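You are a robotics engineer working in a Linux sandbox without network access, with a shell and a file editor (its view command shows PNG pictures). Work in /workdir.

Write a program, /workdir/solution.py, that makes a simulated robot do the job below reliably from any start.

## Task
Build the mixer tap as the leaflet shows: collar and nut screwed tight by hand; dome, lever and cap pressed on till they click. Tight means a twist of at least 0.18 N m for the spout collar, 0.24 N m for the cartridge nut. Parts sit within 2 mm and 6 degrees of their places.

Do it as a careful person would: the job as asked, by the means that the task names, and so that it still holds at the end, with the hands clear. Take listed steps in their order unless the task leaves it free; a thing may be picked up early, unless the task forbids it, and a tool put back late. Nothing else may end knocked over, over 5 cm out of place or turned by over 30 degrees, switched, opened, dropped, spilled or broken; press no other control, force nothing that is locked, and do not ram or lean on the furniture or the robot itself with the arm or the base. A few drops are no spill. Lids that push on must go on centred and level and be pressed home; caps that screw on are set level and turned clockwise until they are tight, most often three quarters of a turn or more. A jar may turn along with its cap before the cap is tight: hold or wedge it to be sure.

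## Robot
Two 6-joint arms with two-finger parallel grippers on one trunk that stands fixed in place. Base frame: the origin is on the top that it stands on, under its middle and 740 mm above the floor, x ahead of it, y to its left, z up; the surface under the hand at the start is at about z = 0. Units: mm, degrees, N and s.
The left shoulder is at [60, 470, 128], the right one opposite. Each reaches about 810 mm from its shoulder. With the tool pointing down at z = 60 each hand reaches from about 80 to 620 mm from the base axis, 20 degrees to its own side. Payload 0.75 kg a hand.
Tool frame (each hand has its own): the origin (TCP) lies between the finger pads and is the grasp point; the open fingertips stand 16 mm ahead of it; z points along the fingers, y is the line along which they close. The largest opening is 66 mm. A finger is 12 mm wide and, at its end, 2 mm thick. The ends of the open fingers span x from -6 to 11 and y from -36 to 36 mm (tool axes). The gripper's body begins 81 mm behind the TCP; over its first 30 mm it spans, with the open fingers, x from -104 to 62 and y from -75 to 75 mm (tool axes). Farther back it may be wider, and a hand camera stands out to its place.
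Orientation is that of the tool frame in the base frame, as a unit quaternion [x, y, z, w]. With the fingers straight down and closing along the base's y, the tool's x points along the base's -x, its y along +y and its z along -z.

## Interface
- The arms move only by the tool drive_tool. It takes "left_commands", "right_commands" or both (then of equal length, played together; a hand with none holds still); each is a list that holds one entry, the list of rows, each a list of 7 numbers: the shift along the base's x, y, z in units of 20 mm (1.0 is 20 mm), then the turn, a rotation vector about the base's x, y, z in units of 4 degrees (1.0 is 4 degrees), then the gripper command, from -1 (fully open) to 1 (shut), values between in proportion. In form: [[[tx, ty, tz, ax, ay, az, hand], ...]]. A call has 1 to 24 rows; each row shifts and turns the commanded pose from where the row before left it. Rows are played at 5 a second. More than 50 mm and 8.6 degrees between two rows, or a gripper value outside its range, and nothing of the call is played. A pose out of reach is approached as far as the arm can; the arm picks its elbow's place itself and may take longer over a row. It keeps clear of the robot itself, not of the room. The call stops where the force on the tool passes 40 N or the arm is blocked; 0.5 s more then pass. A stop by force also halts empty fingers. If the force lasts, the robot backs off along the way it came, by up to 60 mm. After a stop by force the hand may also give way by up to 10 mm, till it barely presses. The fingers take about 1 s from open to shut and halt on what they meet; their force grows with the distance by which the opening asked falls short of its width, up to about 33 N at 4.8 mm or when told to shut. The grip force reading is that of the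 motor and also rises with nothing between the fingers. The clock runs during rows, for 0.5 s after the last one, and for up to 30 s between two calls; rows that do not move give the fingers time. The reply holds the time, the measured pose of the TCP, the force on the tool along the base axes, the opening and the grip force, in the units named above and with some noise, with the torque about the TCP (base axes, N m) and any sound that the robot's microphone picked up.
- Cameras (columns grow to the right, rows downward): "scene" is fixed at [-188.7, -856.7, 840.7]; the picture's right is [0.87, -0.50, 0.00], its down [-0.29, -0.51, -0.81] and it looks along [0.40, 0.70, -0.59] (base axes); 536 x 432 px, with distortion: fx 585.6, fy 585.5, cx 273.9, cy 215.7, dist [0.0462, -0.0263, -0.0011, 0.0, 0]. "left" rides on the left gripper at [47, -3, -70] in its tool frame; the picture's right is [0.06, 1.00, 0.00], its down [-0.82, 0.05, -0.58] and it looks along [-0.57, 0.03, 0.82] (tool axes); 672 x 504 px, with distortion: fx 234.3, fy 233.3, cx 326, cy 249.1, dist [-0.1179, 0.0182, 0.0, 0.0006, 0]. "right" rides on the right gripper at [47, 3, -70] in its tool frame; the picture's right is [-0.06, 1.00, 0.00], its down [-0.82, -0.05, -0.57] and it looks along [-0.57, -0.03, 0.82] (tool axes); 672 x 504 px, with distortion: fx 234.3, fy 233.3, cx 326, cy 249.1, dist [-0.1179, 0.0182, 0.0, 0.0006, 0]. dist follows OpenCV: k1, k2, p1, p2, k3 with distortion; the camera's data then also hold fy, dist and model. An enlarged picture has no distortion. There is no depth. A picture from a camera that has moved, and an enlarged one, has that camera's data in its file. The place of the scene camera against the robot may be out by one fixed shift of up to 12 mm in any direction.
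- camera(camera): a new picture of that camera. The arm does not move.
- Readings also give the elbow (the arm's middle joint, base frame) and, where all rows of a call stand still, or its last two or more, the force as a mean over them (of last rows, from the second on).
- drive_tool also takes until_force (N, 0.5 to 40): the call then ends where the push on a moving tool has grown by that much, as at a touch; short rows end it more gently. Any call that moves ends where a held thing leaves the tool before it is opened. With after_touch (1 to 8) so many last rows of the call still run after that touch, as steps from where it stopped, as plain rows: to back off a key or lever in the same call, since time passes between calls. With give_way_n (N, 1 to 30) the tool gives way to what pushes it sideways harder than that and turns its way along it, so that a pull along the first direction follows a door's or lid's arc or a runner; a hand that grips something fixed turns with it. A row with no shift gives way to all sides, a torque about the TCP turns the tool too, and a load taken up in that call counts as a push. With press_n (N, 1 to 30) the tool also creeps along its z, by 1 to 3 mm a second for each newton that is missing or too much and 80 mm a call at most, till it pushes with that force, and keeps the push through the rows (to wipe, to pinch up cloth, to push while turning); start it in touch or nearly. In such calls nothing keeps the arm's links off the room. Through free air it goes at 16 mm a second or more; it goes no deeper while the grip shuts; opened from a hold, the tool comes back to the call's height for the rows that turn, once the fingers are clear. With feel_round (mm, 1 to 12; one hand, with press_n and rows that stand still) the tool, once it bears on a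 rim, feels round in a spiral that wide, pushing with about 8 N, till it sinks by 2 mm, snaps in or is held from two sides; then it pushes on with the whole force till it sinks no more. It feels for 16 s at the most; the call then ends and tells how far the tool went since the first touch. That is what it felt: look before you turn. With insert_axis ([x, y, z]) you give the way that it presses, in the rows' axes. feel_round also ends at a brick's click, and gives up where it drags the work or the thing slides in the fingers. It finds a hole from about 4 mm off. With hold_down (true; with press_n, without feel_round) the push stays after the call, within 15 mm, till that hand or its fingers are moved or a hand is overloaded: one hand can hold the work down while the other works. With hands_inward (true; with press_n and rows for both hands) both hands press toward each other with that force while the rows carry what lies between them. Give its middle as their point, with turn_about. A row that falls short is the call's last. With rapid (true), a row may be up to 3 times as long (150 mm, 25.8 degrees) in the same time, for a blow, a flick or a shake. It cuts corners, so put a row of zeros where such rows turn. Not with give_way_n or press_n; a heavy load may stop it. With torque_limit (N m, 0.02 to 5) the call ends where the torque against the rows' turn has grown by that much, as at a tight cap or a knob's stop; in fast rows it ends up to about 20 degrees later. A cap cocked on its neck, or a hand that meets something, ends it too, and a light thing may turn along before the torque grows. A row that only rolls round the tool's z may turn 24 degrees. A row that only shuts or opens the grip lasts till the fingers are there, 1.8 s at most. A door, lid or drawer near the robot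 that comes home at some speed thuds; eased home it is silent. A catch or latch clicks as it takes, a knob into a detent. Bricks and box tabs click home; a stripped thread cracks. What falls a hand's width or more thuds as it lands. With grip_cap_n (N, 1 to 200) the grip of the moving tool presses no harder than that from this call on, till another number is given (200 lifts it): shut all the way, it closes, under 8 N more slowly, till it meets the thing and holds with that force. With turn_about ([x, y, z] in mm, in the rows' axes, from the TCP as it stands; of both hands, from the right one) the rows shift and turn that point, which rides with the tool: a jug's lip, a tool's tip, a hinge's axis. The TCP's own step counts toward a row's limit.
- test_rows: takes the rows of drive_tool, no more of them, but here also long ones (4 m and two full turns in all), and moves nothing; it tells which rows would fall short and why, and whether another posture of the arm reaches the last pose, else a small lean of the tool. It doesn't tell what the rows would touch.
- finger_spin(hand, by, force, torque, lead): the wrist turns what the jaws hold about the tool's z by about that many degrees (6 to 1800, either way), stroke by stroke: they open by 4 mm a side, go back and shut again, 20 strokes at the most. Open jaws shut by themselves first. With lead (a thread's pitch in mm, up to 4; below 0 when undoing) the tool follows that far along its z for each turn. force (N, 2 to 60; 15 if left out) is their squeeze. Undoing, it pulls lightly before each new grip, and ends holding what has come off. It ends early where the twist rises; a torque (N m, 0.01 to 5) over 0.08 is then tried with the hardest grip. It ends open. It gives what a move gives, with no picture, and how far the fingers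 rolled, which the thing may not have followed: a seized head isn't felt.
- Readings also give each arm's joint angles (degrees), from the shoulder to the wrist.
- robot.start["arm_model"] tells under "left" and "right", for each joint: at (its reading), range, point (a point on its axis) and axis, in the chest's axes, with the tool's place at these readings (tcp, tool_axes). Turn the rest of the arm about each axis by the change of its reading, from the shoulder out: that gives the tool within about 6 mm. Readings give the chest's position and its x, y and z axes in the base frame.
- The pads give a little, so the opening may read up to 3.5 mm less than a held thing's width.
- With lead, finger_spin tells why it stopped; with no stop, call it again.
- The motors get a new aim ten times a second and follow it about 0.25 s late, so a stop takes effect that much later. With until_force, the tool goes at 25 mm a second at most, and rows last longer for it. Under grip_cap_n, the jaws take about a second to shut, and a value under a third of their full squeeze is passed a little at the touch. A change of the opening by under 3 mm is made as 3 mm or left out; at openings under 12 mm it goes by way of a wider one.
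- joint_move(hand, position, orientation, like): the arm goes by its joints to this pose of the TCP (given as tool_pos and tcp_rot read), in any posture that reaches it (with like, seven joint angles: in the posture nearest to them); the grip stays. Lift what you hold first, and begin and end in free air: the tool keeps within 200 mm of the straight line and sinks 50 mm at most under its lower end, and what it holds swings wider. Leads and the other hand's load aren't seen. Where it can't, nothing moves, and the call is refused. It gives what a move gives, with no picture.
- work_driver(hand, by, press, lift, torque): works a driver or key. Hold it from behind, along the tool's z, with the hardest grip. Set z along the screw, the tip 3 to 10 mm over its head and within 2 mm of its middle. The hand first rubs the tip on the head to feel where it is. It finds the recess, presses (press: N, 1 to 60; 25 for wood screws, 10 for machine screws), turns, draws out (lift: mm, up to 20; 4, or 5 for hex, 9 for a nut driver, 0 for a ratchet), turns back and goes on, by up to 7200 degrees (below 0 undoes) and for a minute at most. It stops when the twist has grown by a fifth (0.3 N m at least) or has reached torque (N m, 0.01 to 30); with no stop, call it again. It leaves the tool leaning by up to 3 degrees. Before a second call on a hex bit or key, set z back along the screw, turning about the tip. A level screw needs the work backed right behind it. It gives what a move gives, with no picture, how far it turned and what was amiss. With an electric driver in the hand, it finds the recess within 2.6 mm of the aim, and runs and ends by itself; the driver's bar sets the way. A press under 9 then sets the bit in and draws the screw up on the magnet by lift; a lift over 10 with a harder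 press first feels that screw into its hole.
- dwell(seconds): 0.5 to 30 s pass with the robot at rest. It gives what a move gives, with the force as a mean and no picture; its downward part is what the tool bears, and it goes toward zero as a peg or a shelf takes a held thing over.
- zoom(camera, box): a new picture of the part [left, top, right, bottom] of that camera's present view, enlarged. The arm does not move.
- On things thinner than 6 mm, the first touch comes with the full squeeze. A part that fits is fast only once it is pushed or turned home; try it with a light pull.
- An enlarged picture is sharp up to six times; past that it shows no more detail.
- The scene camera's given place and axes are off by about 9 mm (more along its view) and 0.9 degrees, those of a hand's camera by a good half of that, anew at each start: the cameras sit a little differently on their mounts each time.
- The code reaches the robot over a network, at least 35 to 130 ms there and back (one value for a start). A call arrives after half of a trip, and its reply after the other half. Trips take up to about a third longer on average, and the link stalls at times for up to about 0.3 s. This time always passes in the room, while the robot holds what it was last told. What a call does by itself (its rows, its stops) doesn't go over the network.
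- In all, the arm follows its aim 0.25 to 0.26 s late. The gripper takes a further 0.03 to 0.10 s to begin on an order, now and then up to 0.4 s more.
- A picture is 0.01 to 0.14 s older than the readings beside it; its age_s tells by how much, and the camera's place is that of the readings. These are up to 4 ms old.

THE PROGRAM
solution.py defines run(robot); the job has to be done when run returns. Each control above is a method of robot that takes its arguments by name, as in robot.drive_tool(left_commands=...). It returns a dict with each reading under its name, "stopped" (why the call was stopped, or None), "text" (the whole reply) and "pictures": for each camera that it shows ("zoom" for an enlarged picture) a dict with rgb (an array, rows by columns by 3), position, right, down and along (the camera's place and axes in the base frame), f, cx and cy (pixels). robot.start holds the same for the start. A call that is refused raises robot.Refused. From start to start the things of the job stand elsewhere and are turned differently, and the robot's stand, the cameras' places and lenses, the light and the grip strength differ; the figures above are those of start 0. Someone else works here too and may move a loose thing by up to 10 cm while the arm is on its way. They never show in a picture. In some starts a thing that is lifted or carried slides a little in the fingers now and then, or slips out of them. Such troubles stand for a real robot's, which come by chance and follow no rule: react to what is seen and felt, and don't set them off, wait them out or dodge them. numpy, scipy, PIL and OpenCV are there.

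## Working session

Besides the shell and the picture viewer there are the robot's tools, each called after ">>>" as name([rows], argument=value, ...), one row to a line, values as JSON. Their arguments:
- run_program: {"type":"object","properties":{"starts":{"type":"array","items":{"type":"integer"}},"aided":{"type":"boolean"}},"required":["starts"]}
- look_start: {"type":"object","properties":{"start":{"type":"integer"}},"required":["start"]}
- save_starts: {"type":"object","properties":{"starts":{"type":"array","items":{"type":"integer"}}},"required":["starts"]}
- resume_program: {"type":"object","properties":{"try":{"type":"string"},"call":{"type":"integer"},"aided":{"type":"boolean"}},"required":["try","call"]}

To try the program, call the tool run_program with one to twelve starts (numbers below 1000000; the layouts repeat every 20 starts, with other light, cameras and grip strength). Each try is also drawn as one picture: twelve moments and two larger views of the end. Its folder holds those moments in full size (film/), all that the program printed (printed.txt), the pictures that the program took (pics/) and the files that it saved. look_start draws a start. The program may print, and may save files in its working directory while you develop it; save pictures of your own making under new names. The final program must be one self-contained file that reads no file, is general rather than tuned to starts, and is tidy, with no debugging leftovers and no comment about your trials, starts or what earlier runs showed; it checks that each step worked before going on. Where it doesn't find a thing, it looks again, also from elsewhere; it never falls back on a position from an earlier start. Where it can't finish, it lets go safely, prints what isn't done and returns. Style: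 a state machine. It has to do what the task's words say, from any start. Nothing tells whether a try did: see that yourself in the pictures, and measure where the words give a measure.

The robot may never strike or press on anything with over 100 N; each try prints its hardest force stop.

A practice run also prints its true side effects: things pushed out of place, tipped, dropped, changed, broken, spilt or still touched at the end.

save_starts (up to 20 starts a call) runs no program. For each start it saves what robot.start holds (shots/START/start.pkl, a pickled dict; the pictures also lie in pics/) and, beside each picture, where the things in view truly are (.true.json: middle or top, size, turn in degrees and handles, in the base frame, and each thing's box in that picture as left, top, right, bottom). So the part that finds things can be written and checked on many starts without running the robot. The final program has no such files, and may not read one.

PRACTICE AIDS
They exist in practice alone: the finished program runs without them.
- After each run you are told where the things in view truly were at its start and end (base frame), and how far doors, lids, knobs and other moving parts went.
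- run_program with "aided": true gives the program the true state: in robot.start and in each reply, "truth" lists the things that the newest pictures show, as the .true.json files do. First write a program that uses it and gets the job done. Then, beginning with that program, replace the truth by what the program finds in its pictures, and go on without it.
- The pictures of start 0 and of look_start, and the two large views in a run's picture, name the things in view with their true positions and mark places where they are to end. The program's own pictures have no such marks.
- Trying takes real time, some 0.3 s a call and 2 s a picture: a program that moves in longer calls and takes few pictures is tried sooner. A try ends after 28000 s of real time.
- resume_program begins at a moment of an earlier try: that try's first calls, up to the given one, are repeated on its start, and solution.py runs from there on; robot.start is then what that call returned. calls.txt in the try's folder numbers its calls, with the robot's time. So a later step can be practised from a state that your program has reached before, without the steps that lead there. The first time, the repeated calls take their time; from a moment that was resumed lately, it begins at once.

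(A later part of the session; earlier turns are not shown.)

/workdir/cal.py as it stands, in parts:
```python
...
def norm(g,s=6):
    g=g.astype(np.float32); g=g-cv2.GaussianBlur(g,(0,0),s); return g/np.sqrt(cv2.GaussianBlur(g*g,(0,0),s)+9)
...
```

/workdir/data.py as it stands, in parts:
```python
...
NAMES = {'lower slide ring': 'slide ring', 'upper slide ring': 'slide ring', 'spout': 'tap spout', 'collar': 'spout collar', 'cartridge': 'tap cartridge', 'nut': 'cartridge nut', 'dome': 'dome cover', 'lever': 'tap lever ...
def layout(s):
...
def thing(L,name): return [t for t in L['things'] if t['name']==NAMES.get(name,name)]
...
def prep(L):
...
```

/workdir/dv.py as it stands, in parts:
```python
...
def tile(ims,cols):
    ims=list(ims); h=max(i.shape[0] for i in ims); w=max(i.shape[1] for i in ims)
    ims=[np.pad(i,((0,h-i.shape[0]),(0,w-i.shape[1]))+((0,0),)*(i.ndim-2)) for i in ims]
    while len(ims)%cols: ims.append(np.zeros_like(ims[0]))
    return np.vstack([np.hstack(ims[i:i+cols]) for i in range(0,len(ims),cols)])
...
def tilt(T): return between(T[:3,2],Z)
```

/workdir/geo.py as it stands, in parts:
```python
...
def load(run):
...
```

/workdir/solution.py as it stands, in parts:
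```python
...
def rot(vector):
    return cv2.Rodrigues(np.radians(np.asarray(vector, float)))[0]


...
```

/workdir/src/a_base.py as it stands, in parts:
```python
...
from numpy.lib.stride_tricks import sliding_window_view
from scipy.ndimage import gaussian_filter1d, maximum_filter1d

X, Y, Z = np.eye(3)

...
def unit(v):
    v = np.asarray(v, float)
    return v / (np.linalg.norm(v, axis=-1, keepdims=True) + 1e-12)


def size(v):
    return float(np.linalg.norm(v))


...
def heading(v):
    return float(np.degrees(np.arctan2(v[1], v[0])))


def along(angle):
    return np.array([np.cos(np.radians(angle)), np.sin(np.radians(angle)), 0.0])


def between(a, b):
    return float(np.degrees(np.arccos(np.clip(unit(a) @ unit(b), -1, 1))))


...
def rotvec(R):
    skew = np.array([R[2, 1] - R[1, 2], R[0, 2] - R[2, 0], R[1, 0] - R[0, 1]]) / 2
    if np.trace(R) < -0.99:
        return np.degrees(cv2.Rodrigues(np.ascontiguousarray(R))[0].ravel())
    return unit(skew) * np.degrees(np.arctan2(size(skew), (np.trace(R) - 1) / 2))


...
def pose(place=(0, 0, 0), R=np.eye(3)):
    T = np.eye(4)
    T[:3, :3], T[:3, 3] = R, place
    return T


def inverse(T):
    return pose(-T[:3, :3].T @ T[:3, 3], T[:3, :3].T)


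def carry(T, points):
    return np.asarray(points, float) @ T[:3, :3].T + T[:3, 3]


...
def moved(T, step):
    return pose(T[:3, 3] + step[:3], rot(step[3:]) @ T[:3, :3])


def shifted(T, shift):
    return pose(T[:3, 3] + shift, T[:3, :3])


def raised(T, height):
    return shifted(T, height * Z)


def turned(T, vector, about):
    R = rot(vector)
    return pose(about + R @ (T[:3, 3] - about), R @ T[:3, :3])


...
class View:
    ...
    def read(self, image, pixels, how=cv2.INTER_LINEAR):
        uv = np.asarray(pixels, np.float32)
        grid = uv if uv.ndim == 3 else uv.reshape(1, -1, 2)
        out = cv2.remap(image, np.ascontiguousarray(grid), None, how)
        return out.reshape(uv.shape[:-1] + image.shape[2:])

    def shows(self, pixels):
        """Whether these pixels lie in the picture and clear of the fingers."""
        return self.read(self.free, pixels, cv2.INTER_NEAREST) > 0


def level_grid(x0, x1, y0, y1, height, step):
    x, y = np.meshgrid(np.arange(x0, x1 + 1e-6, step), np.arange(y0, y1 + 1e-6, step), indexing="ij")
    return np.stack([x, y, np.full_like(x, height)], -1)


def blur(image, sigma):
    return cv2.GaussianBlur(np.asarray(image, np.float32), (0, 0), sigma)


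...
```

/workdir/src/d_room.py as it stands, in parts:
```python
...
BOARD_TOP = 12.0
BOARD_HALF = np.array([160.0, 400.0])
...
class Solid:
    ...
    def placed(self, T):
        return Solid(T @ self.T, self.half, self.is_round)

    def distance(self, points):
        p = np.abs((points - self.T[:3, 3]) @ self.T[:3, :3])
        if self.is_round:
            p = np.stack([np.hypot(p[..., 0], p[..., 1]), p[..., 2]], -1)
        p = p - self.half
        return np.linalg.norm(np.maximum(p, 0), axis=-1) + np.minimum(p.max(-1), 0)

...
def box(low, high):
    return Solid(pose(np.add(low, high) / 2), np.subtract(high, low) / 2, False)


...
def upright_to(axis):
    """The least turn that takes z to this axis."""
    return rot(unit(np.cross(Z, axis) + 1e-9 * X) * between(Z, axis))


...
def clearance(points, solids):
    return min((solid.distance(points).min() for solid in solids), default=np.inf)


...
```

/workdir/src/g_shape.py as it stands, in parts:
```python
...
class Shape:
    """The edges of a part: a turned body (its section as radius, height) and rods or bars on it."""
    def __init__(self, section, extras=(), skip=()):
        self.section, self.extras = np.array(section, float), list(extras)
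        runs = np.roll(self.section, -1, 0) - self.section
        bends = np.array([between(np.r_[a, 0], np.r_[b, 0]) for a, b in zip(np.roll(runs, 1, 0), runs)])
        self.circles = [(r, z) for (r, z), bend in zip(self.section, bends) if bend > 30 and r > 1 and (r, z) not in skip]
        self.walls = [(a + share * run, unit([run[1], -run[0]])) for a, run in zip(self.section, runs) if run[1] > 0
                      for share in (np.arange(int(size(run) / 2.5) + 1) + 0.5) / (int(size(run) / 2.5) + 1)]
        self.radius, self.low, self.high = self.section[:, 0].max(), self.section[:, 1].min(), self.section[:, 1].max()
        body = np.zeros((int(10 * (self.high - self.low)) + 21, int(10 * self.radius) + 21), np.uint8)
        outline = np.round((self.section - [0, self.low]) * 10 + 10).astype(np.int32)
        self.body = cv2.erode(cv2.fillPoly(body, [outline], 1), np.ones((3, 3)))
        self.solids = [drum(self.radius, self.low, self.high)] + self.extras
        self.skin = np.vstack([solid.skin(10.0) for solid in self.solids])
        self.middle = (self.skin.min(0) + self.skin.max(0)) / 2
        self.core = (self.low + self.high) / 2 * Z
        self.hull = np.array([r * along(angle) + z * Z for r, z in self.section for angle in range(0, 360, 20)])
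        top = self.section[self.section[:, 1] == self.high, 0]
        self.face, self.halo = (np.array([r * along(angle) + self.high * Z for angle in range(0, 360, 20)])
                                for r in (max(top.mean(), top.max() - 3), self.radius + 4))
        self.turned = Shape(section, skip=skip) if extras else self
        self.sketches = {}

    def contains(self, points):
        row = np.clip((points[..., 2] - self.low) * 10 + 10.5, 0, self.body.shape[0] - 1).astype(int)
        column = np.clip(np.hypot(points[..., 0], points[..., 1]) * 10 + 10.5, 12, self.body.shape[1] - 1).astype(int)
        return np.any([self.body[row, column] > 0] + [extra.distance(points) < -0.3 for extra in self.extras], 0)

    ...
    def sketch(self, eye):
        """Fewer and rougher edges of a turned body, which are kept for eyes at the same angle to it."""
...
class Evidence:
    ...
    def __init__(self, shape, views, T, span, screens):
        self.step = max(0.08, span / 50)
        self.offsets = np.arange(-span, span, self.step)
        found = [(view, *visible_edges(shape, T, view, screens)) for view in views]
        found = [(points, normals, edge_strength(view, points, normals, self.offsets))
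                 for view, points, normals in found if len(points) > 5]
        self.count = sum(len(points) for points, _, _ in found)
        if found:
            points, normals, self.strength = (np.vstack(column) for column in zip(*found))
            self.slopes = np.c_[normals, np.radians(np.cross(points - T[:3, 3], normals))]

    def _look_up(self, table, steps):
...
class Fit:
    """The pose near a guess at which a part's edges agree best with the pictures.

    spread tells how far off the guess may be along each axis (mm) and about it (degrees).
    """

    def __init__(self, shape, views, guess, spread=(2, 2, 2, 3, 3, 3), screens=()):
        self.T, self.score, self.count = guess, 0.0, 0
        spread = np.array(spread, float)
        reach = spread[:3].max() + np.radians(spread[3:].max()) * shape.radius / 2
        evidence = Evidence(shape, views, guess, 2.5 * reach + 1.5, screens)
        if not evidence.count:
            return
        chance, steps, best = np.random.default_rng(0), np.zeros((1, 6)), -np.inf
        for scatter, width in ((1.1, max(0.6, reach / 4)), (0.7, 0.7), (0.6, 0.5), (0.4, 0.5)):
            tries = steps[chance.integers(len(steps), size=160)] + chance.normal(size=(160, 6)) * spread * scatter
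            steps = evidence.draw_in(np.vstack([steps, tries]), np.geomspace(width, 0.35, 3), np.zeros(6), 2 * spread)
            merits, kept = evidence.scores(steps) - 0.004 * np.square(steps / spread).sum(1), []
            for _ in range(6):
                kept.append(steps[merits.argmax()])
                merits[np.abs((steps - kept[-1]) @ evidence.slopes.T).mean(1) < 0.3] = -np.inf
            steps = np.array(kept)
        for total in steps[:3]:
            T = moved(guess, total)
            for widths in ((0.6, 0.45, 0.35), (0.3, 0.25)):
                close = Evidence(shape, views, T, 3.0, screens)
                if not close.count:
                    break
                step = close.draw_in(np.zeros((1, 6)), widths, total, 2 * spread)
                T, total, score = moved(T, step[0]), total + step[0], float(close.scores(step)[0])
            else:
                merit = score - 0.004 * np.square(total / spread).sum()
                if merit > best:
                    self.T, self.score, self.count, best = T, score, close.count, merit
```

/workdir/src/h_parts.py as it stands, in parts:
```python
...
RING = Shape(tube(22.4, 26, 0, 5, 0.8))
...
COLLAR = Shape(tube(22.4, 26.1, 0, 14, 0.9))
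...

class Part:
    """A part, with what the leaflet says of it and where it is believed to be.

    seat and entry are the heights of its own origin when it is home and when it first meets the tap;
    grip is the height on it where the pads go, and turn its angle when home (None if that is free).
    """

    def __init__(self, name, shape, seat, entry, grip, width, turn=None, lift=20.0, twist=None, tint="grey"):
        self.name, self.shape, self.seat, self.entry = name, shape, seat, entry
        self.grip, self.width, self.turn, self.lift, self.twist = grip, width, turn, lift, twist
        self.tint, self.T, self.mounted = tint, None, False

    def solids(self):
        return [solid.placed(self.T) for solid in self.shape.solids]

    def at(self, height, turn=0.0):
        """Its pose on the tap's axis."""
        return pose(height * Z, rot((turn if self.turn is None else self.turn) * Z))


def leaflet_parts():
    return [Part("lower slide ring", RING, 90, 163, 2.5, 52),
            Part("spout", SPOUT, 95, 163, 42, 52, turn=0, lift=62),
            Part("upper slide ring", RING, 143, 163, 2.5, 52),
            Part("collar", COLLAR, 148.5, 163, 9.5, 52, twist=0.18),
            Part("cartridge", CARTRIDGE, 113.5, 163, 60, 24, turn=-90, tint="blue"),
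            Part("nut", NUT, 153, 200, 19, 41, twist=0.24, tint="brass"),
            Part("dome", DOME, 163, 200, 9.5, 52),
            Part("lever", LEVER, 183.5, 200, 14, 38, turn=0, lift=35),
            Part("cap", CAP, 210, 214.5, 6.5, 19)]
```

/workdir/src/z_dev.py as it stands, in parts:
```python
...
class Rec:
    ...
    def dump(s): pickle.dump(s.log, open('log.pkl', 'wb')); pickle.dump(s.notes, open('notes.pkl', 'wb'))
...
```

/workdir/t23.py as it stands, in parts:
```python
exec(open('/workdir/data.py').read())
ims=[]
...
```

```bash
cd /workdir && cat > src/i_search.py <<'E'


# ---------------------------------------------------------------- searching the table

TINTS = {"grey": (-0.4, 0.3), "blue": (-9.0, -0.4), "brass": (0.75, 9.0)}    # ranges of warmth


def directions(step, widest):
    """Unit vectors about step degrees apart that lean from z by no more than widest."""
    return [rot(tilt * along(turn)) @ Z for tilt in np.arange(0, widest + 1e-6, step)
            for turn in np.linspace(0, 360, max(1, round(360 * np.sin(np.radians(tilt)) / step)), endpoint=False)]


def warmth(view, pixels):
    """How much redder than the grey slab the picture is: wood has about 0.4."""
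    tones = view.read(view.tones, pixels)
    return tones[..., 0] - tones[..., 2] - view.arm.white


def unhidden(eye, points, screens):
    samples = points[..., None, :] + (eye - points)[..., None, :] * np.linspace(0.0, 0.9, 22)[:, None]
    return np.all([solid.distance(samples).min(-1) > 0 for solid in screens], 0)


class Search:
    """Pictures laid flat on the table, in which the parts' outlines are looked for tile by tile."""

    CELL, TILE, LEVEL, RIM = 1.5, 30, 24.0, 60

    def __init__(self, views, board, screens):
        self.views, self.screens = views, screens
        self.grid = level_grid(-360, 405, -540, 540, self.LEVEL, self.CELL)
        self.ground = np.float32(BOARD_TOP * (board.distance(self.grid * [1, 1, 0.25]) < 0))
        self.fields, warmths, self.worths = (np.array(column) for column in zip(*map(self._lay_flat, views)))
        best = np.argsort(-self.worths, 0)[:3]
        self.warmth = np.median(np.take_along_axis(warmths * (self.worths > 0), best, 0), 0)
        spots = slice(self.RIM + self.TILE // 2, -self.RIM, self.TILE)
        self.tiles = [(middle, self.views_of(middle)) for middle in self.grid[spots, spots].reshape(-1, 3)]

    def _lay_flat(self, view):
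        """For each cell: its edge (strength and doubled angle) and its greyness, its warmth, and its worth."""
        pixels = view.pixels(self.grid)
        tones, shown, warm = view.read(view.tones, pixels), view.shows(pixels), warmth(view, pixels)
        rough, down, across = self.grid[::5, ::5], *np.gradient(pixels[::5, ::5], axis=(0, 1))
        worth = np.sqrt(np.abs(down[..., 0] * across[..., 1] - down[..., 1] * across[..., 0]))
        worth *= unit(view.eye - rough)[..., 2] * unhidden(view.eye, rough, self.screens + view.screens)
        worth = cv2.resize(worth.astype(np.float32), shown.shape[::-1]) * shown
        fine, broad = (cv2.Sobel(image, -1, 0, 1) / 8 + 1j * cv2.Sobel(image, -1, 1, 0) / 8
                       for image in (tones, blur(tones, 2.0)))
        sharp = np.maximum(np.linalg.norm(fine, axis=-1) - np.linalg.norm(broad, axis=-1), 0)
        doubled = np.square(fine).sum(-1)
        edge = doubled / (np.abs(doubled) + 1e-9) * sharp / (sharp + 0.02) * (worth > 0)
        layers = blur(edge.real, 0.7) + 1j * blur(edge.imag, 0.7), -np.where(worth > 0, np.clip(warm, 0, 0.55), 0.45)
        return np.array(layers, np.complex64), warm, worth

    def _windows(self, points, span):
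        """The first cells of the squares of that many cells that have these points in their middles."""
        cells = np.round((points[..., :2] - self.grid[0, 0, :2]) / self.CELL).astype(int) - span // 2
        return np.moveaxis(np.clip(cells, 0, np.array(self.grid.shape[:2]) - span), -1, 0)

    def _round(self, maps, place):
        i, j = self._windows(place, 48)
        return maps[..., i:i + 48:3, j:j + 48:3]

    def views_of(self, place, most=3):
        """The numbers of the pictures that show a place best, from different sides."""
        worths = self._round(self.worths, place).reshape(len(self.views), -1)
        worths = worths.mean(1) * (worths > 0).mean(1) ** 4
        chosen = []
        while len(chosen) < most and worths.max() > 0.5:
            chosen.append(worths.argmax())
            worths = worths * [min(1, between(view.eye - place, self.views[chosen[-1]].eye - place) / 15)
                               for view in self.views]
        return chosen

    def _slide(self, part, T, index, span):
        """How well an outline and a grey top agree with one picture, for each shift over a square."""
        eye, shape = self.views[index].eye, part.shape.turned
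        points, normals = shape.sketch(carry(inverse(T), eye))
        normals, greyness = normals @ T[:3, :3].T, (part.tint == "grey" and T[2, 2] > 0.7) / len(shape.face)
        weights = np.r_[np.exp(-2j * np.arctan2(normals[:, 1], normals[:, 0])) / len(points),
                        np.repeat([greyness, -greyness], len(shape.face))]
        layers = 1 * (np.arange(len(weights)) >= len(points))
        points = carry(T, np.vstack([points, shape.face, shape.halo]))
        i, j = self._windows(eye + (points - eye) * ((self.LEVEL - eye[2]) / (points[:, 2:] - eye[2])), span)
        windows = sliding_window_view(self.fields[index], (span, span), (1, 2))[layers, i, j]
        return np.tensordot(weights.astype(np.complex64), windows, 1).real

    def _in_tile(self, part, middle, chosen, axes):
        """The best score of a part's turned body in one tile, and its pose; it should rest on something."""
        best, margin, lifts, shape = (-1.0, None), 10, np.arange(-12.0, 15, 2.0), part.shape
        for axis in axes:
            R = upright_to(axis)
            T = pose(middle * [1, 1, 0] - R @ shape.core, R)
            T = raised(T, BOARD_TOP - carry(T, shape.hull)[:, 2].min())
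            feet = carry(T, shape.hull)
            feet = feet[feet[:, 2] < 2 * BOARD_TOP]
            ground = sliding_window_view(self.ground, (self.TILE, self.TILE))[tuple(self._windows(feet, self.TILE))]
            afloat = lifts[:, None, None] - (ground - feet[:, 2, None, None]).max(0)
            afloat = np.minimum(np.abs(afloat), np.abs(afloat - part.stand * (axis[2] > 0.99)))
            total = -0.03 * np.clip(afloat - 1, 0, 8) - 0.002 * min(25, between(axis, Z))
            for index in chosen:
                ray = carry(T, shape.core) - self.views[index].eye
                cells = np.clip(np.round(np.outer(lifts, ray[:2] / -ray[2]) / self.CELL), -margin, margin).astype(int)
                slid = sliding_window_view(self._slide(part, T, index, self.TILE + 2 * margin), total.shape[1:])
                total += slid[cells[:, 0] + margin, cells[:, 1] + margin] / len(chosen)
            if total.max() > best[0]:
                k, *cell = np.unravel_index(total.argmax(), total.shape)
                best = total.max(), shifted(T, np.r_[(np.array(cell) - self.TILE // 2) * self.CELL, lifts[k]])
        return best

    def _swung(self, shape, T):
        """The part turned about its own axis so that its bar lies on a grey band, and how clear that band is."""
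        bar, chosen = shape.extras[0], self.views_of(T[:3, 3], 4)
        line = carry(bar.T, np.outer(np.linspace(-0.7, 0.7, 12), bar.half[1] * Z if bar.is_round else bar.half[0] * X))
        poses, merits = [T @ pose(R=rot(angle * Z)) for angle in range(0, 360, 2)], np.zeros(180)
        points = np.array([carry(P, line) for P in poses])
        for view in (self.views[index] for index in chosen):
            aside = 17 * unit(np.cross(points[:, -1:] - points[:, :1], points - view.eye))
            left, middle, right = (warmth(view, view.pixels(points + side * aside)) for side in (-1, 0, 1))
            merits += (np.clip(np.minimum(left, right) - middle, -0.1, 0.3) * view.shows(view.pixels(points))).mean(1)
        merits = gaussian_filter1d(merits / max(1, len(chosen)), 1.5, mode="wrap")
        return merits.max(), poses[merits.argmax()]

    def find(self, part, taken, widest):
        """The best score and pose for a part that leans by up to widest, clear of the solids that are taken."""
        coldest, warmest = TINTS[part.tint]
        tinted, found = (self.warmth > coldest) & (self.warmth < warmest), []
        tiles = [tile for tile in self.tiles if len(tile[1]) > 1
                 and (part.tint == "grey" or self._round(tinted, tile[0]).mean() > 0.03)]
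        for step, most in ((45, 16), (12.5, 5)):
            found = [(*self._in_tile(part, *tile, directions(step, widest)), tile) for tile in tiles]
            found = [one for one in found if clearance(carry(one[1], part.shape.core), taken) > 0.5 * part.shape.radius]
            found = sorted(found, key=lambda one: -one[0])[:most]
            tiles = [tile for _, _, tile in found]
        found = [(score, T) for score, T, _ in found]
        if part.tint == "grey" and part.shape.extras:
            found = [(score + 2 * merit - 0.3, T) for score, T in found for merit, T in [self._swung(part.shape, T)]]
        self.runners = sorted(found, key=lambda one: -one[0])
        return max(found, key=lambda one: one[0], default=(0.0, None))
E
python - <<'E'
p='/workdir/src/h_parts.py'; s=open(p).read()
s=s.replace('twist=None, tint="grey"):','twist=None, tint="grey", stand=0.0):')
s=s.replace("self.tint, self.T, self.mounted = tint, None, False","self.tint, self.stand, self.T, self.mounted = tint, stand, None, False")
s=s.replace("2.5, 52)","2.5, 52, stand=12)").replace('tint="blue")','tint="blue", stand=5)').replace("6.5, 19)","6.5, 19, stand=12)")
open(p,'w').write(s)
E
cat > t22.py <<'E'
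exec(open('/workdir/data.py').read())
for s in map(int,sys.argv[1:]):
    L=layout(s); V=prep(L); t=time.time(); S=Search(V,box([*-BOARD_HALF, 0], [*BOARD_HALF, BOARD_TOP]),L['fixed']+[L['leaflet']])
    out={}; P=leaflet_parts(); taken=list(L['fixed']); line=[]
    for k in (4,5,8,1,0,2,6,3,7):
        p=P[k]; sc,T=S.find(p,taken,100 if p.tint=='blue' else 25); p.T=T; taken+=p.solids()
        ts=thing(L,p.name); t_=min(ts,key=lambda t:size(carry(T,p.shape.middle)-t['c'])); d=size(carry(T,p.shape.middle)-t_['c'])
        r=max([a for a,U in S.runners if size(U[:3,3]-T[:3,3])>25 and not(k==0 and a>sc-.15)],default=0)
        out[p.name]=(sc,T); line.append(f"{p.name.split()[0][:4]} {sc:.2f}/{r:.2f} d{d:.0f} t{tilt(T)-t_['tilt']:.0f}"+('!!' if d>7 else ''))
    print(s,round(time.time()-t),'|'.join(line),flush=True)
    pickle.dump(out,open(f'/tmp/cand{s}.pkl','wb'))
E
export OMP_NUM_THREADS=1 OPENBLAS_NUM_THREADS=1; python t22.py 0 1 2 3 4 5 6 7 8 9 > /tmp/a.txt & python t22.py 10 11 12 13 14 15 16 17 18 19 > /tmp/b.txt; wait; cat /tmp/a.txt /tmp/b.txt
```

```text
0 36 cart 0.49/0.00 d2 t3|nut 0.60/0.18 d1 t0|cap 0.89/0.46 d3 t0|spou 0.70/-0.00 d3 t-2|lowe 0.97/0.75 d2 t0|uppe 0.89/0.75 d3 t0|dome 0.78/0.41 d1 t0|coll 0.81/0.37 d1 t0|leve 0.71/0.11 d2 t-2
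1 43 cart 0.46/0.16 d3 t3|nut 0.57/0.18 d1 t0|cap 0.88/0.40 d3 t0|spou 0.69/0.07 d3 t-2|lowe 0.90/0.71 d2 t0|uppe 0.85/0.71 d2 t0|dome 0.86/0.42 d1 t0|coll 0.78/0.33 d1 t0|leve 0.64/0.11 d2 t-2
2 42 cart 0.42/0.19 d5 t-10|nut 0.59/0.17 d1 t0|cap 0.88/0.39 d1 t0|spou 0.79/0.05 d3 t-2|lowe 0.93/0.69 d1 t0|uppe 0.91/0.69 d3 t0|dome 0.90/0.40 d1 t0|coll 0.54/0.36 d1 t-1|leve 0.74/0.06 d1 t-2
3 39 cart 0.44/0.14 d3 t3|nut 0.59/0.15 d1 t0|cap 0.91/0.43 d3 t0|spou 0.76/0.04 d3 t-2|lowe 0.91/0.72 d1 t0|uppe 0.89/0.72 d1 t0|dome 0.66/0.48 d2 t-2|coll 0.78/0.36 d1 t0|leve 0.78/0.21 d2 t-2
4 36 cart 0.50/0.00 d3 t0|nut 0.61/0.16 d1 t0|cap 0.88/0.37 d3 t0|spou 0.64/0.01 d2 t-2|lowe 0.86/0.00 d1 t0|uppe 0.85/0.73 d1 t0|dome 0.77/0.40 d1 t0|coll 0.46/0.28 d2 t-5|leve 0.60/0.03 d2 t-2
5 42 cart 0.43/0.14 d3 t10|nut 0.57/0.22 d1 t0|cap 0.95/0.41 d3 t0|spou 0.91/0.07 d2 t-2|lowe 1.04/0.88 d1 t0|uppe 0.98/0.97 d1 t0|dome 0.81/0.54 d1 t0|coll 0.91/0.37 d1 t0|leve 0.85/0.29 d1 t-2
6 37 cart 0.49/0.00 d1 t0|nut 0.52/0.16 d0 t0|cap 0.89/0.37 d3 t0|spou 0.66/0.01 d3 t-2|lowe 0.84/0.56 d1 t0|uppe 0.83/0.56 d2 t0|dome 0.71/0.37 d1 t0|coll 0.46/0.27 d2 t5|leve 0.58/0.04 d2 t-2
7 39 cart 0.27/0.00 d3 t4|nut 0.65/0.33 d0 t0|cap 0.95/0.43 d3 t0|spou 0.80/0.02 d3 t-2|lowe 1.00/0.84 d1 t0|uppe 0.94/0.66 d1 t0|dome 0.74/0.42 d2 t-26|coll 0.74/0.38 d1 t0|leve 0.73/0.04 d2 t-2
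8 40 cart 0.35/0.13 d3 t-3|nut 0.59/0.32 d1 t-2|cap 0.91/0.38 d3 t0|spou 0.74/0.02 d3 t-2|lowe 0.95/0.73 d2 t0|uppe 0.92/0.73 d1 t0|dome 0.83/0.40 d1 t0|coll 0.64/0.40 d1 t-2|leve 0.70/0.05 d2 t-2
9 38 cart 0.46/0.17 d2 t-10|nut 0.59/0.20 d1 t0|cap 0.91/0.38 d3 t0|spou 0.82/0.04 d3 t-2|lowe 0.98/0.63 d1 t0|uppe 0.90/0.63 d1 t0|dome 0.72/0.42 d1 t0|coll 0.51/0.36 d3 t5|leve 0.70/0.05 d1 t-2
10 38 cart 0.47/0.12 d3 t0|nut 0.56/0.18 d1 t0|cap 0.81/0.38 d3 t0|spou 0.61/0.01 d1 t-2|lowe 0.88/0.68 d1 t0|uppe 0.86/0.68 d1 t0|dome 0.78/0.40 d1 t0|coll 0.71/0.29 d1 t0|leve 0.55/0.07 d1 t-2
11 39 cart 0.51/0.00 d1 t0|nut 0.63/0.18 d1 t0|cap 0.90/0.47 d3 t0|spou 0.79/0.04 d3 t-2|lowe 1.04/0.88 d1 t0|uppe 0.99/0.75 d3 t0|dome 0.85/0.44 d1 t0|coll 0.83/0.31 d1 t0|leve 0.57/0.10 d14 t-22!!
12 41 cart 0.48/0.17 d3 t3|nut 0.61/0.16 d1 t0|cap 0.89/0.38 d3 t0|spou 0.74/0.02 d3 t-2|lowe 0.95/0.53 d1 t0|uppe 0.89/0.53 d1 t0|dome 0.71/0.43 d5 t-19|coll 0.52/0.32 d1 t2|leve 0.70/0.17 d2 t-2
13 36 cart 0.52/0.00 d3 t0|nut 0.57/0.18 d1 t0|cap 0.86/0.39 d3 t0|spou 0.67/-0.01 d3 t-2|lowe 0.93/0.61 d1 t0|uppe 0.91/0.61 d1 t0|dome 0.73/0.40 d1 t0|coll 0.49/0.29 d2 t3|leve 0.65/0.02 d2 t-2
14 36 cart 0.40/0.00 d3 t3|nut 0.62/0.33 d0 t0|cap 0.87/0.39 d3 t0|spou 0.67/0.02 d3 t-2|lowe 0.87/0.68 d1 t0|uppe 0.85/0.68 d3 t0|dome 0.68/0.42 d0 t0|coll 0.74/0.38 d2 t0|leve 0.62/0.04 d2 t-3
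15 39 cart 0.55/0.15 d4 t3|nut 0.62/0.19 d1 t0|cap 0.92/0.40 d3 t0|spou 0.70/0.02 d2 t-2|lowe 0.95/0.76 d1 t0|uppe 0.93/0.76 d1 t0|dome 0.87/0.43 d1 t0|coll 0.79/0.39 d1 t0|leve 0.67/0.12 d2 t-2
16 38 cart 0.47/0.18 d4 t4|nut 0.58/0.18 d1 t0|cap 0.91/0.40 d3 t0|spou 0.80/0.01 d3 t-2|lowe 0.93/0.70 d1 t0|uppe 0.92/0.70 d1 t0|dome 0.81/0.43 d1 t0|coll 0.79/0.33 d1 t0|leve 0.73/0.08 d2 t-2
17 38 cart 0.36/0.24 d2 t-3|nut 0.62/0.16 d1 t0|cap 0.95/0.40 d3 t0|spou 0.91/0.06 d3 t-2|lowe 1.05/0.73 d1 t0|uppe 1.02/0.73 d1 t0|dome 0.83/0.44 d1 t0|coll 0.67/0.35 d6 t-1|leve 0.85/0.02 d2 t-2
18 37 cart 0.48/0.00 d2 t3|nut 0.57/0.14 d1 t0|cap 0.87/0.37 d3 t0|spou 0.73/0.02 d2 t-2|lowe 0.94/0.71 d1 t0|uppe 0.90/0.71 d1 t0|dome 0.81/0.38 d1 t0|coll 0.74/0.35 d0 t0|leve 0.67/0.14 d2 t-2
19 39 cart 0.46/0.12 d3 t3|nut 0.55/0.17 d1 t0|cap 0.86/0.39 d3 t0|spou 0.71/0.05 d3 t-2|lowe 0.92/0.65 d1 t0|uppe 0.86/0.65 d1 t0|dome 0.75/0.43 d1 t0|coll 0.74/0.36 d1 t0|leve 0.63/0.08 d2 t-2
```

```bash
cd /workdir
python - <<'E'
p='/workdir/src/i_search.py'; s=open(p).read()
s=s.replace("""            afloat = lifts[:, None, None] - (ground - feet[:, 2, None, None]).max(0)
            afloat = np.minimum(np.abs(afloat), np.abs(afloat - part.stand * (axis[2] > 0.99)))
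""","""            afloat = lifts[:, None, None] - (ground - feet[:, 2, None, None]).max(0)
            afloat = np.minimum(np.abs(afloat), np.abs(afloat - part.stand * (axis[2] > 0.99) * (ground.min(0) > 0)))
""")
s=s.replace("""        coldest, warmest = TINTS[part.tint]
        tinted, found = (self.warmth > coldest) & (self.warmth < warmest), []
        tiles = [tile for tile in self.tiles if len(tile[1]) > 1
                 and (part.tint == "grey" or self._round(tinted, tile[0]).mean() > 0.03)]
""","""        tinted = {"blue": self.warmth < -0.4, "brass": self.warmth > 0.75}.get(part.tint, self.ground > -1)
        tiles = [tile for tile in self.tiles if len(tile[1]) > 1 and self._round(tinted, tile[0]).mean() > 0.03]
""")
s=s.replace("""TINTS = {"grey": (-0.4, 0.3), "blue": (-9.0, -0.4), "brass": (0.75, 9.0)}    # ranges of warmth


""","")
s=s.replace("""class Search:
""",'''def find_leaflet(views):
    """The room that the leaflet's stand takes up, found by the straight foot of its grey face; None if it isn't seen."""
    grid = level_grid(BOARD_HALF[0], 380, -480, 480, 0, 2.0)
    pixels = [view.pixels(grid) for view in views]
    shown = np.array([view.shows(where) for view, where in zip(views, pixels)])
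    grey = (np.array([np.abs(warmth(view, where)) < 0.2 for view, where in zip(views, pixels)]) & shown).sum(0)
    grey = cv2.morphologyEx(np.uint8(grey > 0.5 * shown.sum(0)), cv2.MORPH_CLOSE, np.ones((3, 3)))
    count, labels, stats, _ = cv2.connectedComponentsWithStats(cv2.morphologyEx(grey, cv2.MORPH_OPEN, np.ones((21, 21))))
    if count < 2:
        return None
    face = labels == 1 + stats[1:, cv2.CC_STAT_AREA].argmax()
    columns = np.flatnonzero(face.any(0))
    foot = grid[face.argmax(0)[columns], columns]
    slope, offset = theilslopes(foot[:, 0], foot[:, 1])[:2]
    ends = foot[np.abs(foot[:, 0] - slope * foot[:, 1] - offset) < 8][[0, -1], 1]
    place = np.array([offset + slope * ends.mean() - 2, ends.mean(), 0])
    half = (ends[1] - ends[0]) / 2 * np.hypot(1, slope) + 4
    stand = pose(place, rot(-np.degrees(np.arctan(slope)) * Z) @ rot(LEAFLET_LEAN * Y))
    return box([0, -half, -20], [150, half, 335]).placed(stand)


class Search:
''')
s=s.replace("""def directions(""","""LEAFLET_LEAN = 36.0


def directions(""")
open(p,'w').write(s)
p='/workdir/src/a_base.py'; s=open(p).read()
s=s.replace("maximum_filter1d\n","maximum_filter1d\nfrom scipy.stats import theilslopes\n",1)
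open(p,'w').write(s)
p='/workdir/src/h_parts.py'; s=open(p).read()
s=s.replace("""

class Part:""","""NEST = Shape([(18.5, 4), (19, 4), (19, 12), (18.5, 12)], skip=[(19, 4), (19, 12)])


class Part:""",1)
open(p,'w').write(s)
E
cat > t24.py <<'E'
exec(open('/workdir/data.py').read())
for s in map(int,sys.argv[1:]):
    L=layout(s); V=prep(L); t=time.time(); lf=find_leaflet(L['over'])
    mid=carry(lf.T,[-lf.half[0],0,20-lf.half[2]]); e=carry(inverse(L['foot']),mid)
    print(s,'leaflet err',e,'yaw',round(heading(lf.T[:3,1])-heading(L['foot'][:3,1]),1),'half',lf.half[1].round(),end=' ')
    if s in (0,3,5,8,12,18,4):
        S=Search(V,box([*-BOARD_HALF, 0], [*BOARD_HALF, BOARD_TOP]),L['fixed']+[lf]); c=pickle.load(open(f'/tmp/cand{s}.pkl','rb')); taken=list(L['fixed'])
        for p in leaflet_parts(): p.T=c[p.name][1]; taken+=p.solids()
        sc,T=S.find(Part('nest',NEST,0,0,0,0,tint='wood'),taken,0); print([(round(a,2),U[:3,3].round()) for a,U in S.runners[:3]],end='')
    print(flush=True)
E
export OMP_NUM_THREADS=1 OPENBLAS_NUM_THREADS=1; python t24.py 0 1 2 3 4 5 6 7 8 9 > /tmp/a.txt 2>&1 & python t24.py 10 11 12 13 14 15 16 17 18 19 > /tmp/b.txt 2>&1; wait; cat /tmp/a.txt /tmp/b.txt
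```

```text
0 leaflet err [ 0.76 -2.    0.55] yaw -0.3 half 214.0 [(np.float64(0.57), array([ -30., -160.,   10.])), (np.float64(0.24), array([ 172., -120.,    8.])), (np.float64(0.2), array([174., -85.,   8.]))]
1 leaflet err [0.87 3.67 0.63] yaw -0.5 half 214.0 
2 leaflet err [0.42 0.35 0.3 ] yaw -0.2 half 216.0 
3 leaflet err [ 0.41 -0.68  0.3 ] yaw 0.3 half 214.0 [(np.float64(0.53), array([ -30., -160.,   10.])), (np.float64(0.2), array([-22., 153.,   8.])), (np.float64(0.2), array([ -20., -118.,    8.]))]
4 leaflet err [0.5  2.67 0.36] yaw -0.2 half 215.0 [(np.float64(0.2), array([  48., -120.,    8.])), (np.float64(0.18), array([-26., 152.,   8.])), (np.float64(0.18), array([ 261., -202.,   -4.]))]
5 leaflet err [1.77 1.15 1.29] yaw -0.2 half 215.0 [(np.float64(0.56), array([ -28., -160.,   10.])), (np.float64(0.24), array([ -20., -117.,    8.])), (np.float64(0.23), array([-64., 173.,   8.]))]
6 leaflet err [0.42 1.68 0.3 ] yaw -1.0 half 215.0 
7 leaflet err [2.82 0.62 2.05] yaw -0.1 half 215.0 
8 leaflet err [0.4  0.   0.29] yaw 0.0 half 214.0 [(np.float64(0.57), array([ -28., -160.,   10.])), (np.float64(0.18), array([ -30., -118.,    8.])), (np.float64(0.18), array([ 144., -382.,    8.]))]
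9 leaflet err [2.   1.08 1.46] yaw -0.1 half 214.0 
10 leaflet err [ 0.3  -0.03  0.22] yaw 0.6 half 216.0 
11 leaflet err [1.25 1.31 0.91] yaw -0.2 half 214.0 
12 leaflet err [0.4  0.   0.29] yaw 0.0 half 214.0 [(np.float64(0.55), array([ -28., -160.,   10.])), (np.float64(0.19), array([ 80., 225.,   8.])), (np.float64(0.19), array([ 80., 224.,   8.]))]
13 leaflet err [5.17 3.25 3.76] yaw 0.0 half 212.0 
14 leaflet err [2.35 2.9  1.71] yaw -0.3 half 215.0 
15 leaflet err [1.21 0.   0.88] yaw 0.0 half 214.0 
16 leaflet err [0.49 1.35 0.36] yaw 0.2 half 214.0 
17 leaflet err [2.1  5.2  1.53] yaw -0.2 half 215.0 
18 leaflet err [1.2  0.34 0.87] yaw 0.6 half 215.0 [(np.float64(0.58), array([ -28., -162.,    8.])), (np.float64(0.19), array([ -20., -118.,    8.])), (np.float64(0.19), array([-26., 152.,   8.]))]
19 leaflet err [2.05 0.36 1.49] yaw -0.4 half 215.0 
```

```bash
cd /workdir && python - <<'E'
p='/workdir/src/g_shape.py'; s=open(p).read()
s=s.replace("""            self.slopes = np.c_[normals, np.radians(np.cross(points - T[:3, 3], normals))]
""","""            points, normals = carry(inverse(T), points) - shape.pivot, normals @ T[:3, :3]
            self.slopes = np.c_[normals, np.radians(np.cross(points, normals))]
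""")
s=s.replace("""        self.turned =""","""        self.pivot = (self.high if self.high < 30 else self.core[2]) * Z
        self.turned =""")
s=s.replace("""    def contains(self""","""    def stepped(self, T, step):
        \"\"\"A pose after a small shift and turn along the part's own axes.\"\"\"
        return T @ shifted(turned(np.eye(4), step[3:], self.pivot), step[:3])

    def contains(self""")
s=s.replace("T = moved(guess, total)","T = shape.stepped(guess, total)").replace("moved(T, step[0]), total","shape.stepped(T, step[0]), total")
s=s.replace("along each axis (mm)","along each of its own axes (mm)")
s+='''

def pinpoint(shape, views, guess, screens):
    """The fit from a rough guess, whose lean may be well off."""
    fits = []
    for axis in directions(18, 18):
        T = shape.stepped(guess, np.r_[0, 0, 0, rotvec(upright_to(axis))])
        fits.append(Fit(shape.turned, views, T, (2.5, 2.5, 2.5, 6, 6, 0.01), screens))
        if fits[-1].score > 0.55:
            break
    return Fit(shape.turned, views, max(fits, key=lambda fit: fit.score).T, (1, 1, 1.5, 3, 3, 0.01), screens)
'''
open(p,'w').write(s)
E
cat > t25.py <<'E'
exec(open('/workdir/data.py').read())
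for s in map(int,sys.argv[1:]):
    L=layout(s); V=prep(L); c=pickle.load(open(f'/tmp/cand{s}.pkl','rb')); line=[]; t0=time.time(); out={}
    for p in leaflet_parts():
        T=c[p.name][1]; cl=[x for x in L['close'].get(NAMES[p.name],[]) if size(x[2]-carry(T,p.shape.middle))<30]
        if not cl or p.name.startswith('upper'): continue
        v,w,cen=cl[0]; t_=min(thing(L,p.name),key=lambda t:size(t['c']-cen))
        f=pinpoint(p.shape,[v],T,L['fixed']); out[p.name]=f.T
        d=carry(f.T,p.shape.middle-(2.7*Z if p.name=='cap' else 2.35*Z if p.name=='cartridge' else 0))-cen
        x=''
        if p.shape in (RING,COLLAR):
            o=COLLAR if p.shape is RING else RING; x=f' alt {Fit(o,[v],f.T@pose((p.shape.high-o.high)*Z),(1,1,1.5,3,3,.01)).score:.2f}'
        line.append(f"{p.name.split()[0][:4]} {f.score:.2f}{x} d{size(d):.1f} t{tilt(f.T)-t_['tilt']:.0f}"+('!!' if size(d)>3 or abs(tilt(f.T)-t_['tilt'])>4 else ''))
    print(s,round(time.time()-t0),'|'.join(line),flush=True); pickle.dump(out,open(f'/tmp/pin{s}.pkl','wb'))
E
export OMP_NUM_THREADS=1 OPENBLAS_NUM_THREADS=1; python t25.py 0 1 2 3 4 5 6 7 8 9 > /tmp/a.txt 2>&1 & python t25.py 10 11 12 13 14 15 16 17 18 19 > /tmp/b.txt 2>&1; wait; cat /tmp/a.txt /tmp/b.txt
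```

```text
0 6 coll 0.63 alt 0.53 d1.2 t0|cart 0.65 d0.8 t0|nut 0.64 d0.4 t1|dome 0.56 d1.1 t2|leve 0.53 d1.3 t1
1 6 coll 0.58 alt 0.49 d0.8 t0|cart 0.67 d0.9 t0|nut 0.64 d0.2 t1|dome 0.57 d0.3 t2|leve 0.54 d0.4 t1
2 8 coll 0.58 alt 0.52 d0.8 t-0|cart 0.62 d0.2 t-0|nut 0.58 d0.6 t1|dome 0.54 d1.8 t2|leve 0.52 d2.5 t2
3 4 coll 0.59 alt 0.51 d1.3 t0|cart 0.71 d1.3 t0|nut 0.67 d0.3 t1|dome 0.60 d0.4 t1|leve 0.59 d0.3 t1
4 10 lowe 0.58 alt 0.47 d0.9 t1|spou 0.52 d4.9 t-1!!|coll 0.59 alt 0.53 d0.6 t0|cart 0.61 d0.6 t3|nut 0.62 d0.9 t1|dome 0.61 d0.8 t2|leve 0.57 d1.6 t1|cap 0.64 d0.9 t0
5 4 coll 0.65 alt 0.57 d0.8 t0|cart 0.71 d0.7 t1|nut 0.65 d0.4 t1|dome 0.61 d0.9 t2|leve 0.57 d1.4 t1
6 13 lowe 0.56 alt 0.47 d0.9 t1|spou 0.53 d7.1 t-0!!|coll 0.58 alt 0.51 d1.2 t0|cart 0.63 d0.3 t3|nut 0.60 d0.2 t1|dome 0.58 d1.2 t2|leve 0.52 d1.0 t1|cap 0.65 d0.7 t0
7 11 lowe 0.60 alt 0.50 d1.1 t0|spou 0.53 d6.2 t1!!|coll 0.60 alt 0.54 d1.1 t0|cart 0.73 d0.8 t-1|nut 0.68 d0.9 t1|dome 0.60 d0.5 t1|leve 0.57 d0.8 t1|cap 0.67 d0.6 t0
8 6 coll 0.57 alt 0.52 d0.9 t-0|cart 0.67 d0.5 t1|nut 0.65 d0.6 t-1|dome 0.55 d1.2 t2|leve 0.52 d0.8 t1
9 4 coll 0.58 alt 0.52 d0.5 t0|cart 0.68 d0.4 t0|nut 0.64 d0.5 t1|dome 0.65 d0.8 t2|leve 0.56 d1.5 t1
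10 6 coll 0.59 alt 0.50 d1.0 t0|cart 0.65 d0.7 t2|nut 0.61 d0.6 t1|dome 0.61 d1.6 t2|leve 0.52 d1.0 t1
11 9 lowe 0.61 alt 0.50 d0.6 t1|spou 0.55 d4.8 t0!!|coll 0.63 alt 0.54 d1.2 t0|cart 0.64 d0.2 t3|nut 0.60 d0.4 t1|dome 0.54 d1.5 t3|leve 0.63 d8.0 t-2!!|cap 0.64 d0.7 t0
12 7 coll 0.58 alt 0.51 d0.8 t0|cart 0.66 d0.4 t0|nut 0.63 d0.4 t1|dome 0.56 d1.0 t1|leve 0.55 d1.1 t1
13 13 lowe 0.63 alt 0.52 d0.2 t0|spou 0.52 d5.7 t0!!|coll 0.61 alt 0.53 d1.1 t0|cart 0.66 d0.3 t3|nut 0.66 d0.3 t1|dome 0.56 d0.6 t2|leve 0.53 d1.3 t1|cap 0.67 d0.3 t0
14 5 coll 0.58 alt 0.50 d0.9 t0|cart 0.63 d0.7 t1|nut 0.66 d0.5 t1|dome 0.55 d0.8 t2|leve 0.56 d1.7 t1
15 4 coll 0.60 alt 0.52 d1.2 t0|cart 0.69 d0.7 t0|nut 0.65 d0.3 t1|dome 0.56 d1.0 t2|leve 0.57 d2.9 t2
16 13 lowe 0.55 alt 0.47 d0.4 t1|spou 0.54 d5.7 t-0!!|coll 0.56 alt 0.50 d0.8 t0|cart 0.63 d1.0 t-0|nut 0.58 d0.4 t1|dome 0.54 d1.0 t2|leve 0.55 d1.0 t1|cap 0.59 d0.7 t0
17 4 coll 0.62 alt 0.55 d0.7 t1|cart 0.72 d1.2 t1|nut 0.68 d0.7 t1|dome 0.62 d0.9 t2|leve 0.59 d2.0 t1
18 14 lowe 0.58 alt 0.48 d0.7 t0|spou 0.53 d6.6 t1!!|coll 0.59 alt 0.52 d1.0 t0|cart 0.66 d0.9 t-0|nut 0.65 d0.2 t1|dome 0.55 d1.0 t2|leve 0.55 d2.2 t1|cap 0.65 d0.7 t0
19 4 coll 0.60 alt 0.52 d0.9 t0|cart 0.69 d0.5 t0|nut 0.65 d0.7 t1|dome 0.66 d0.4 t2|leve 0.58 d0.6 t1
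```

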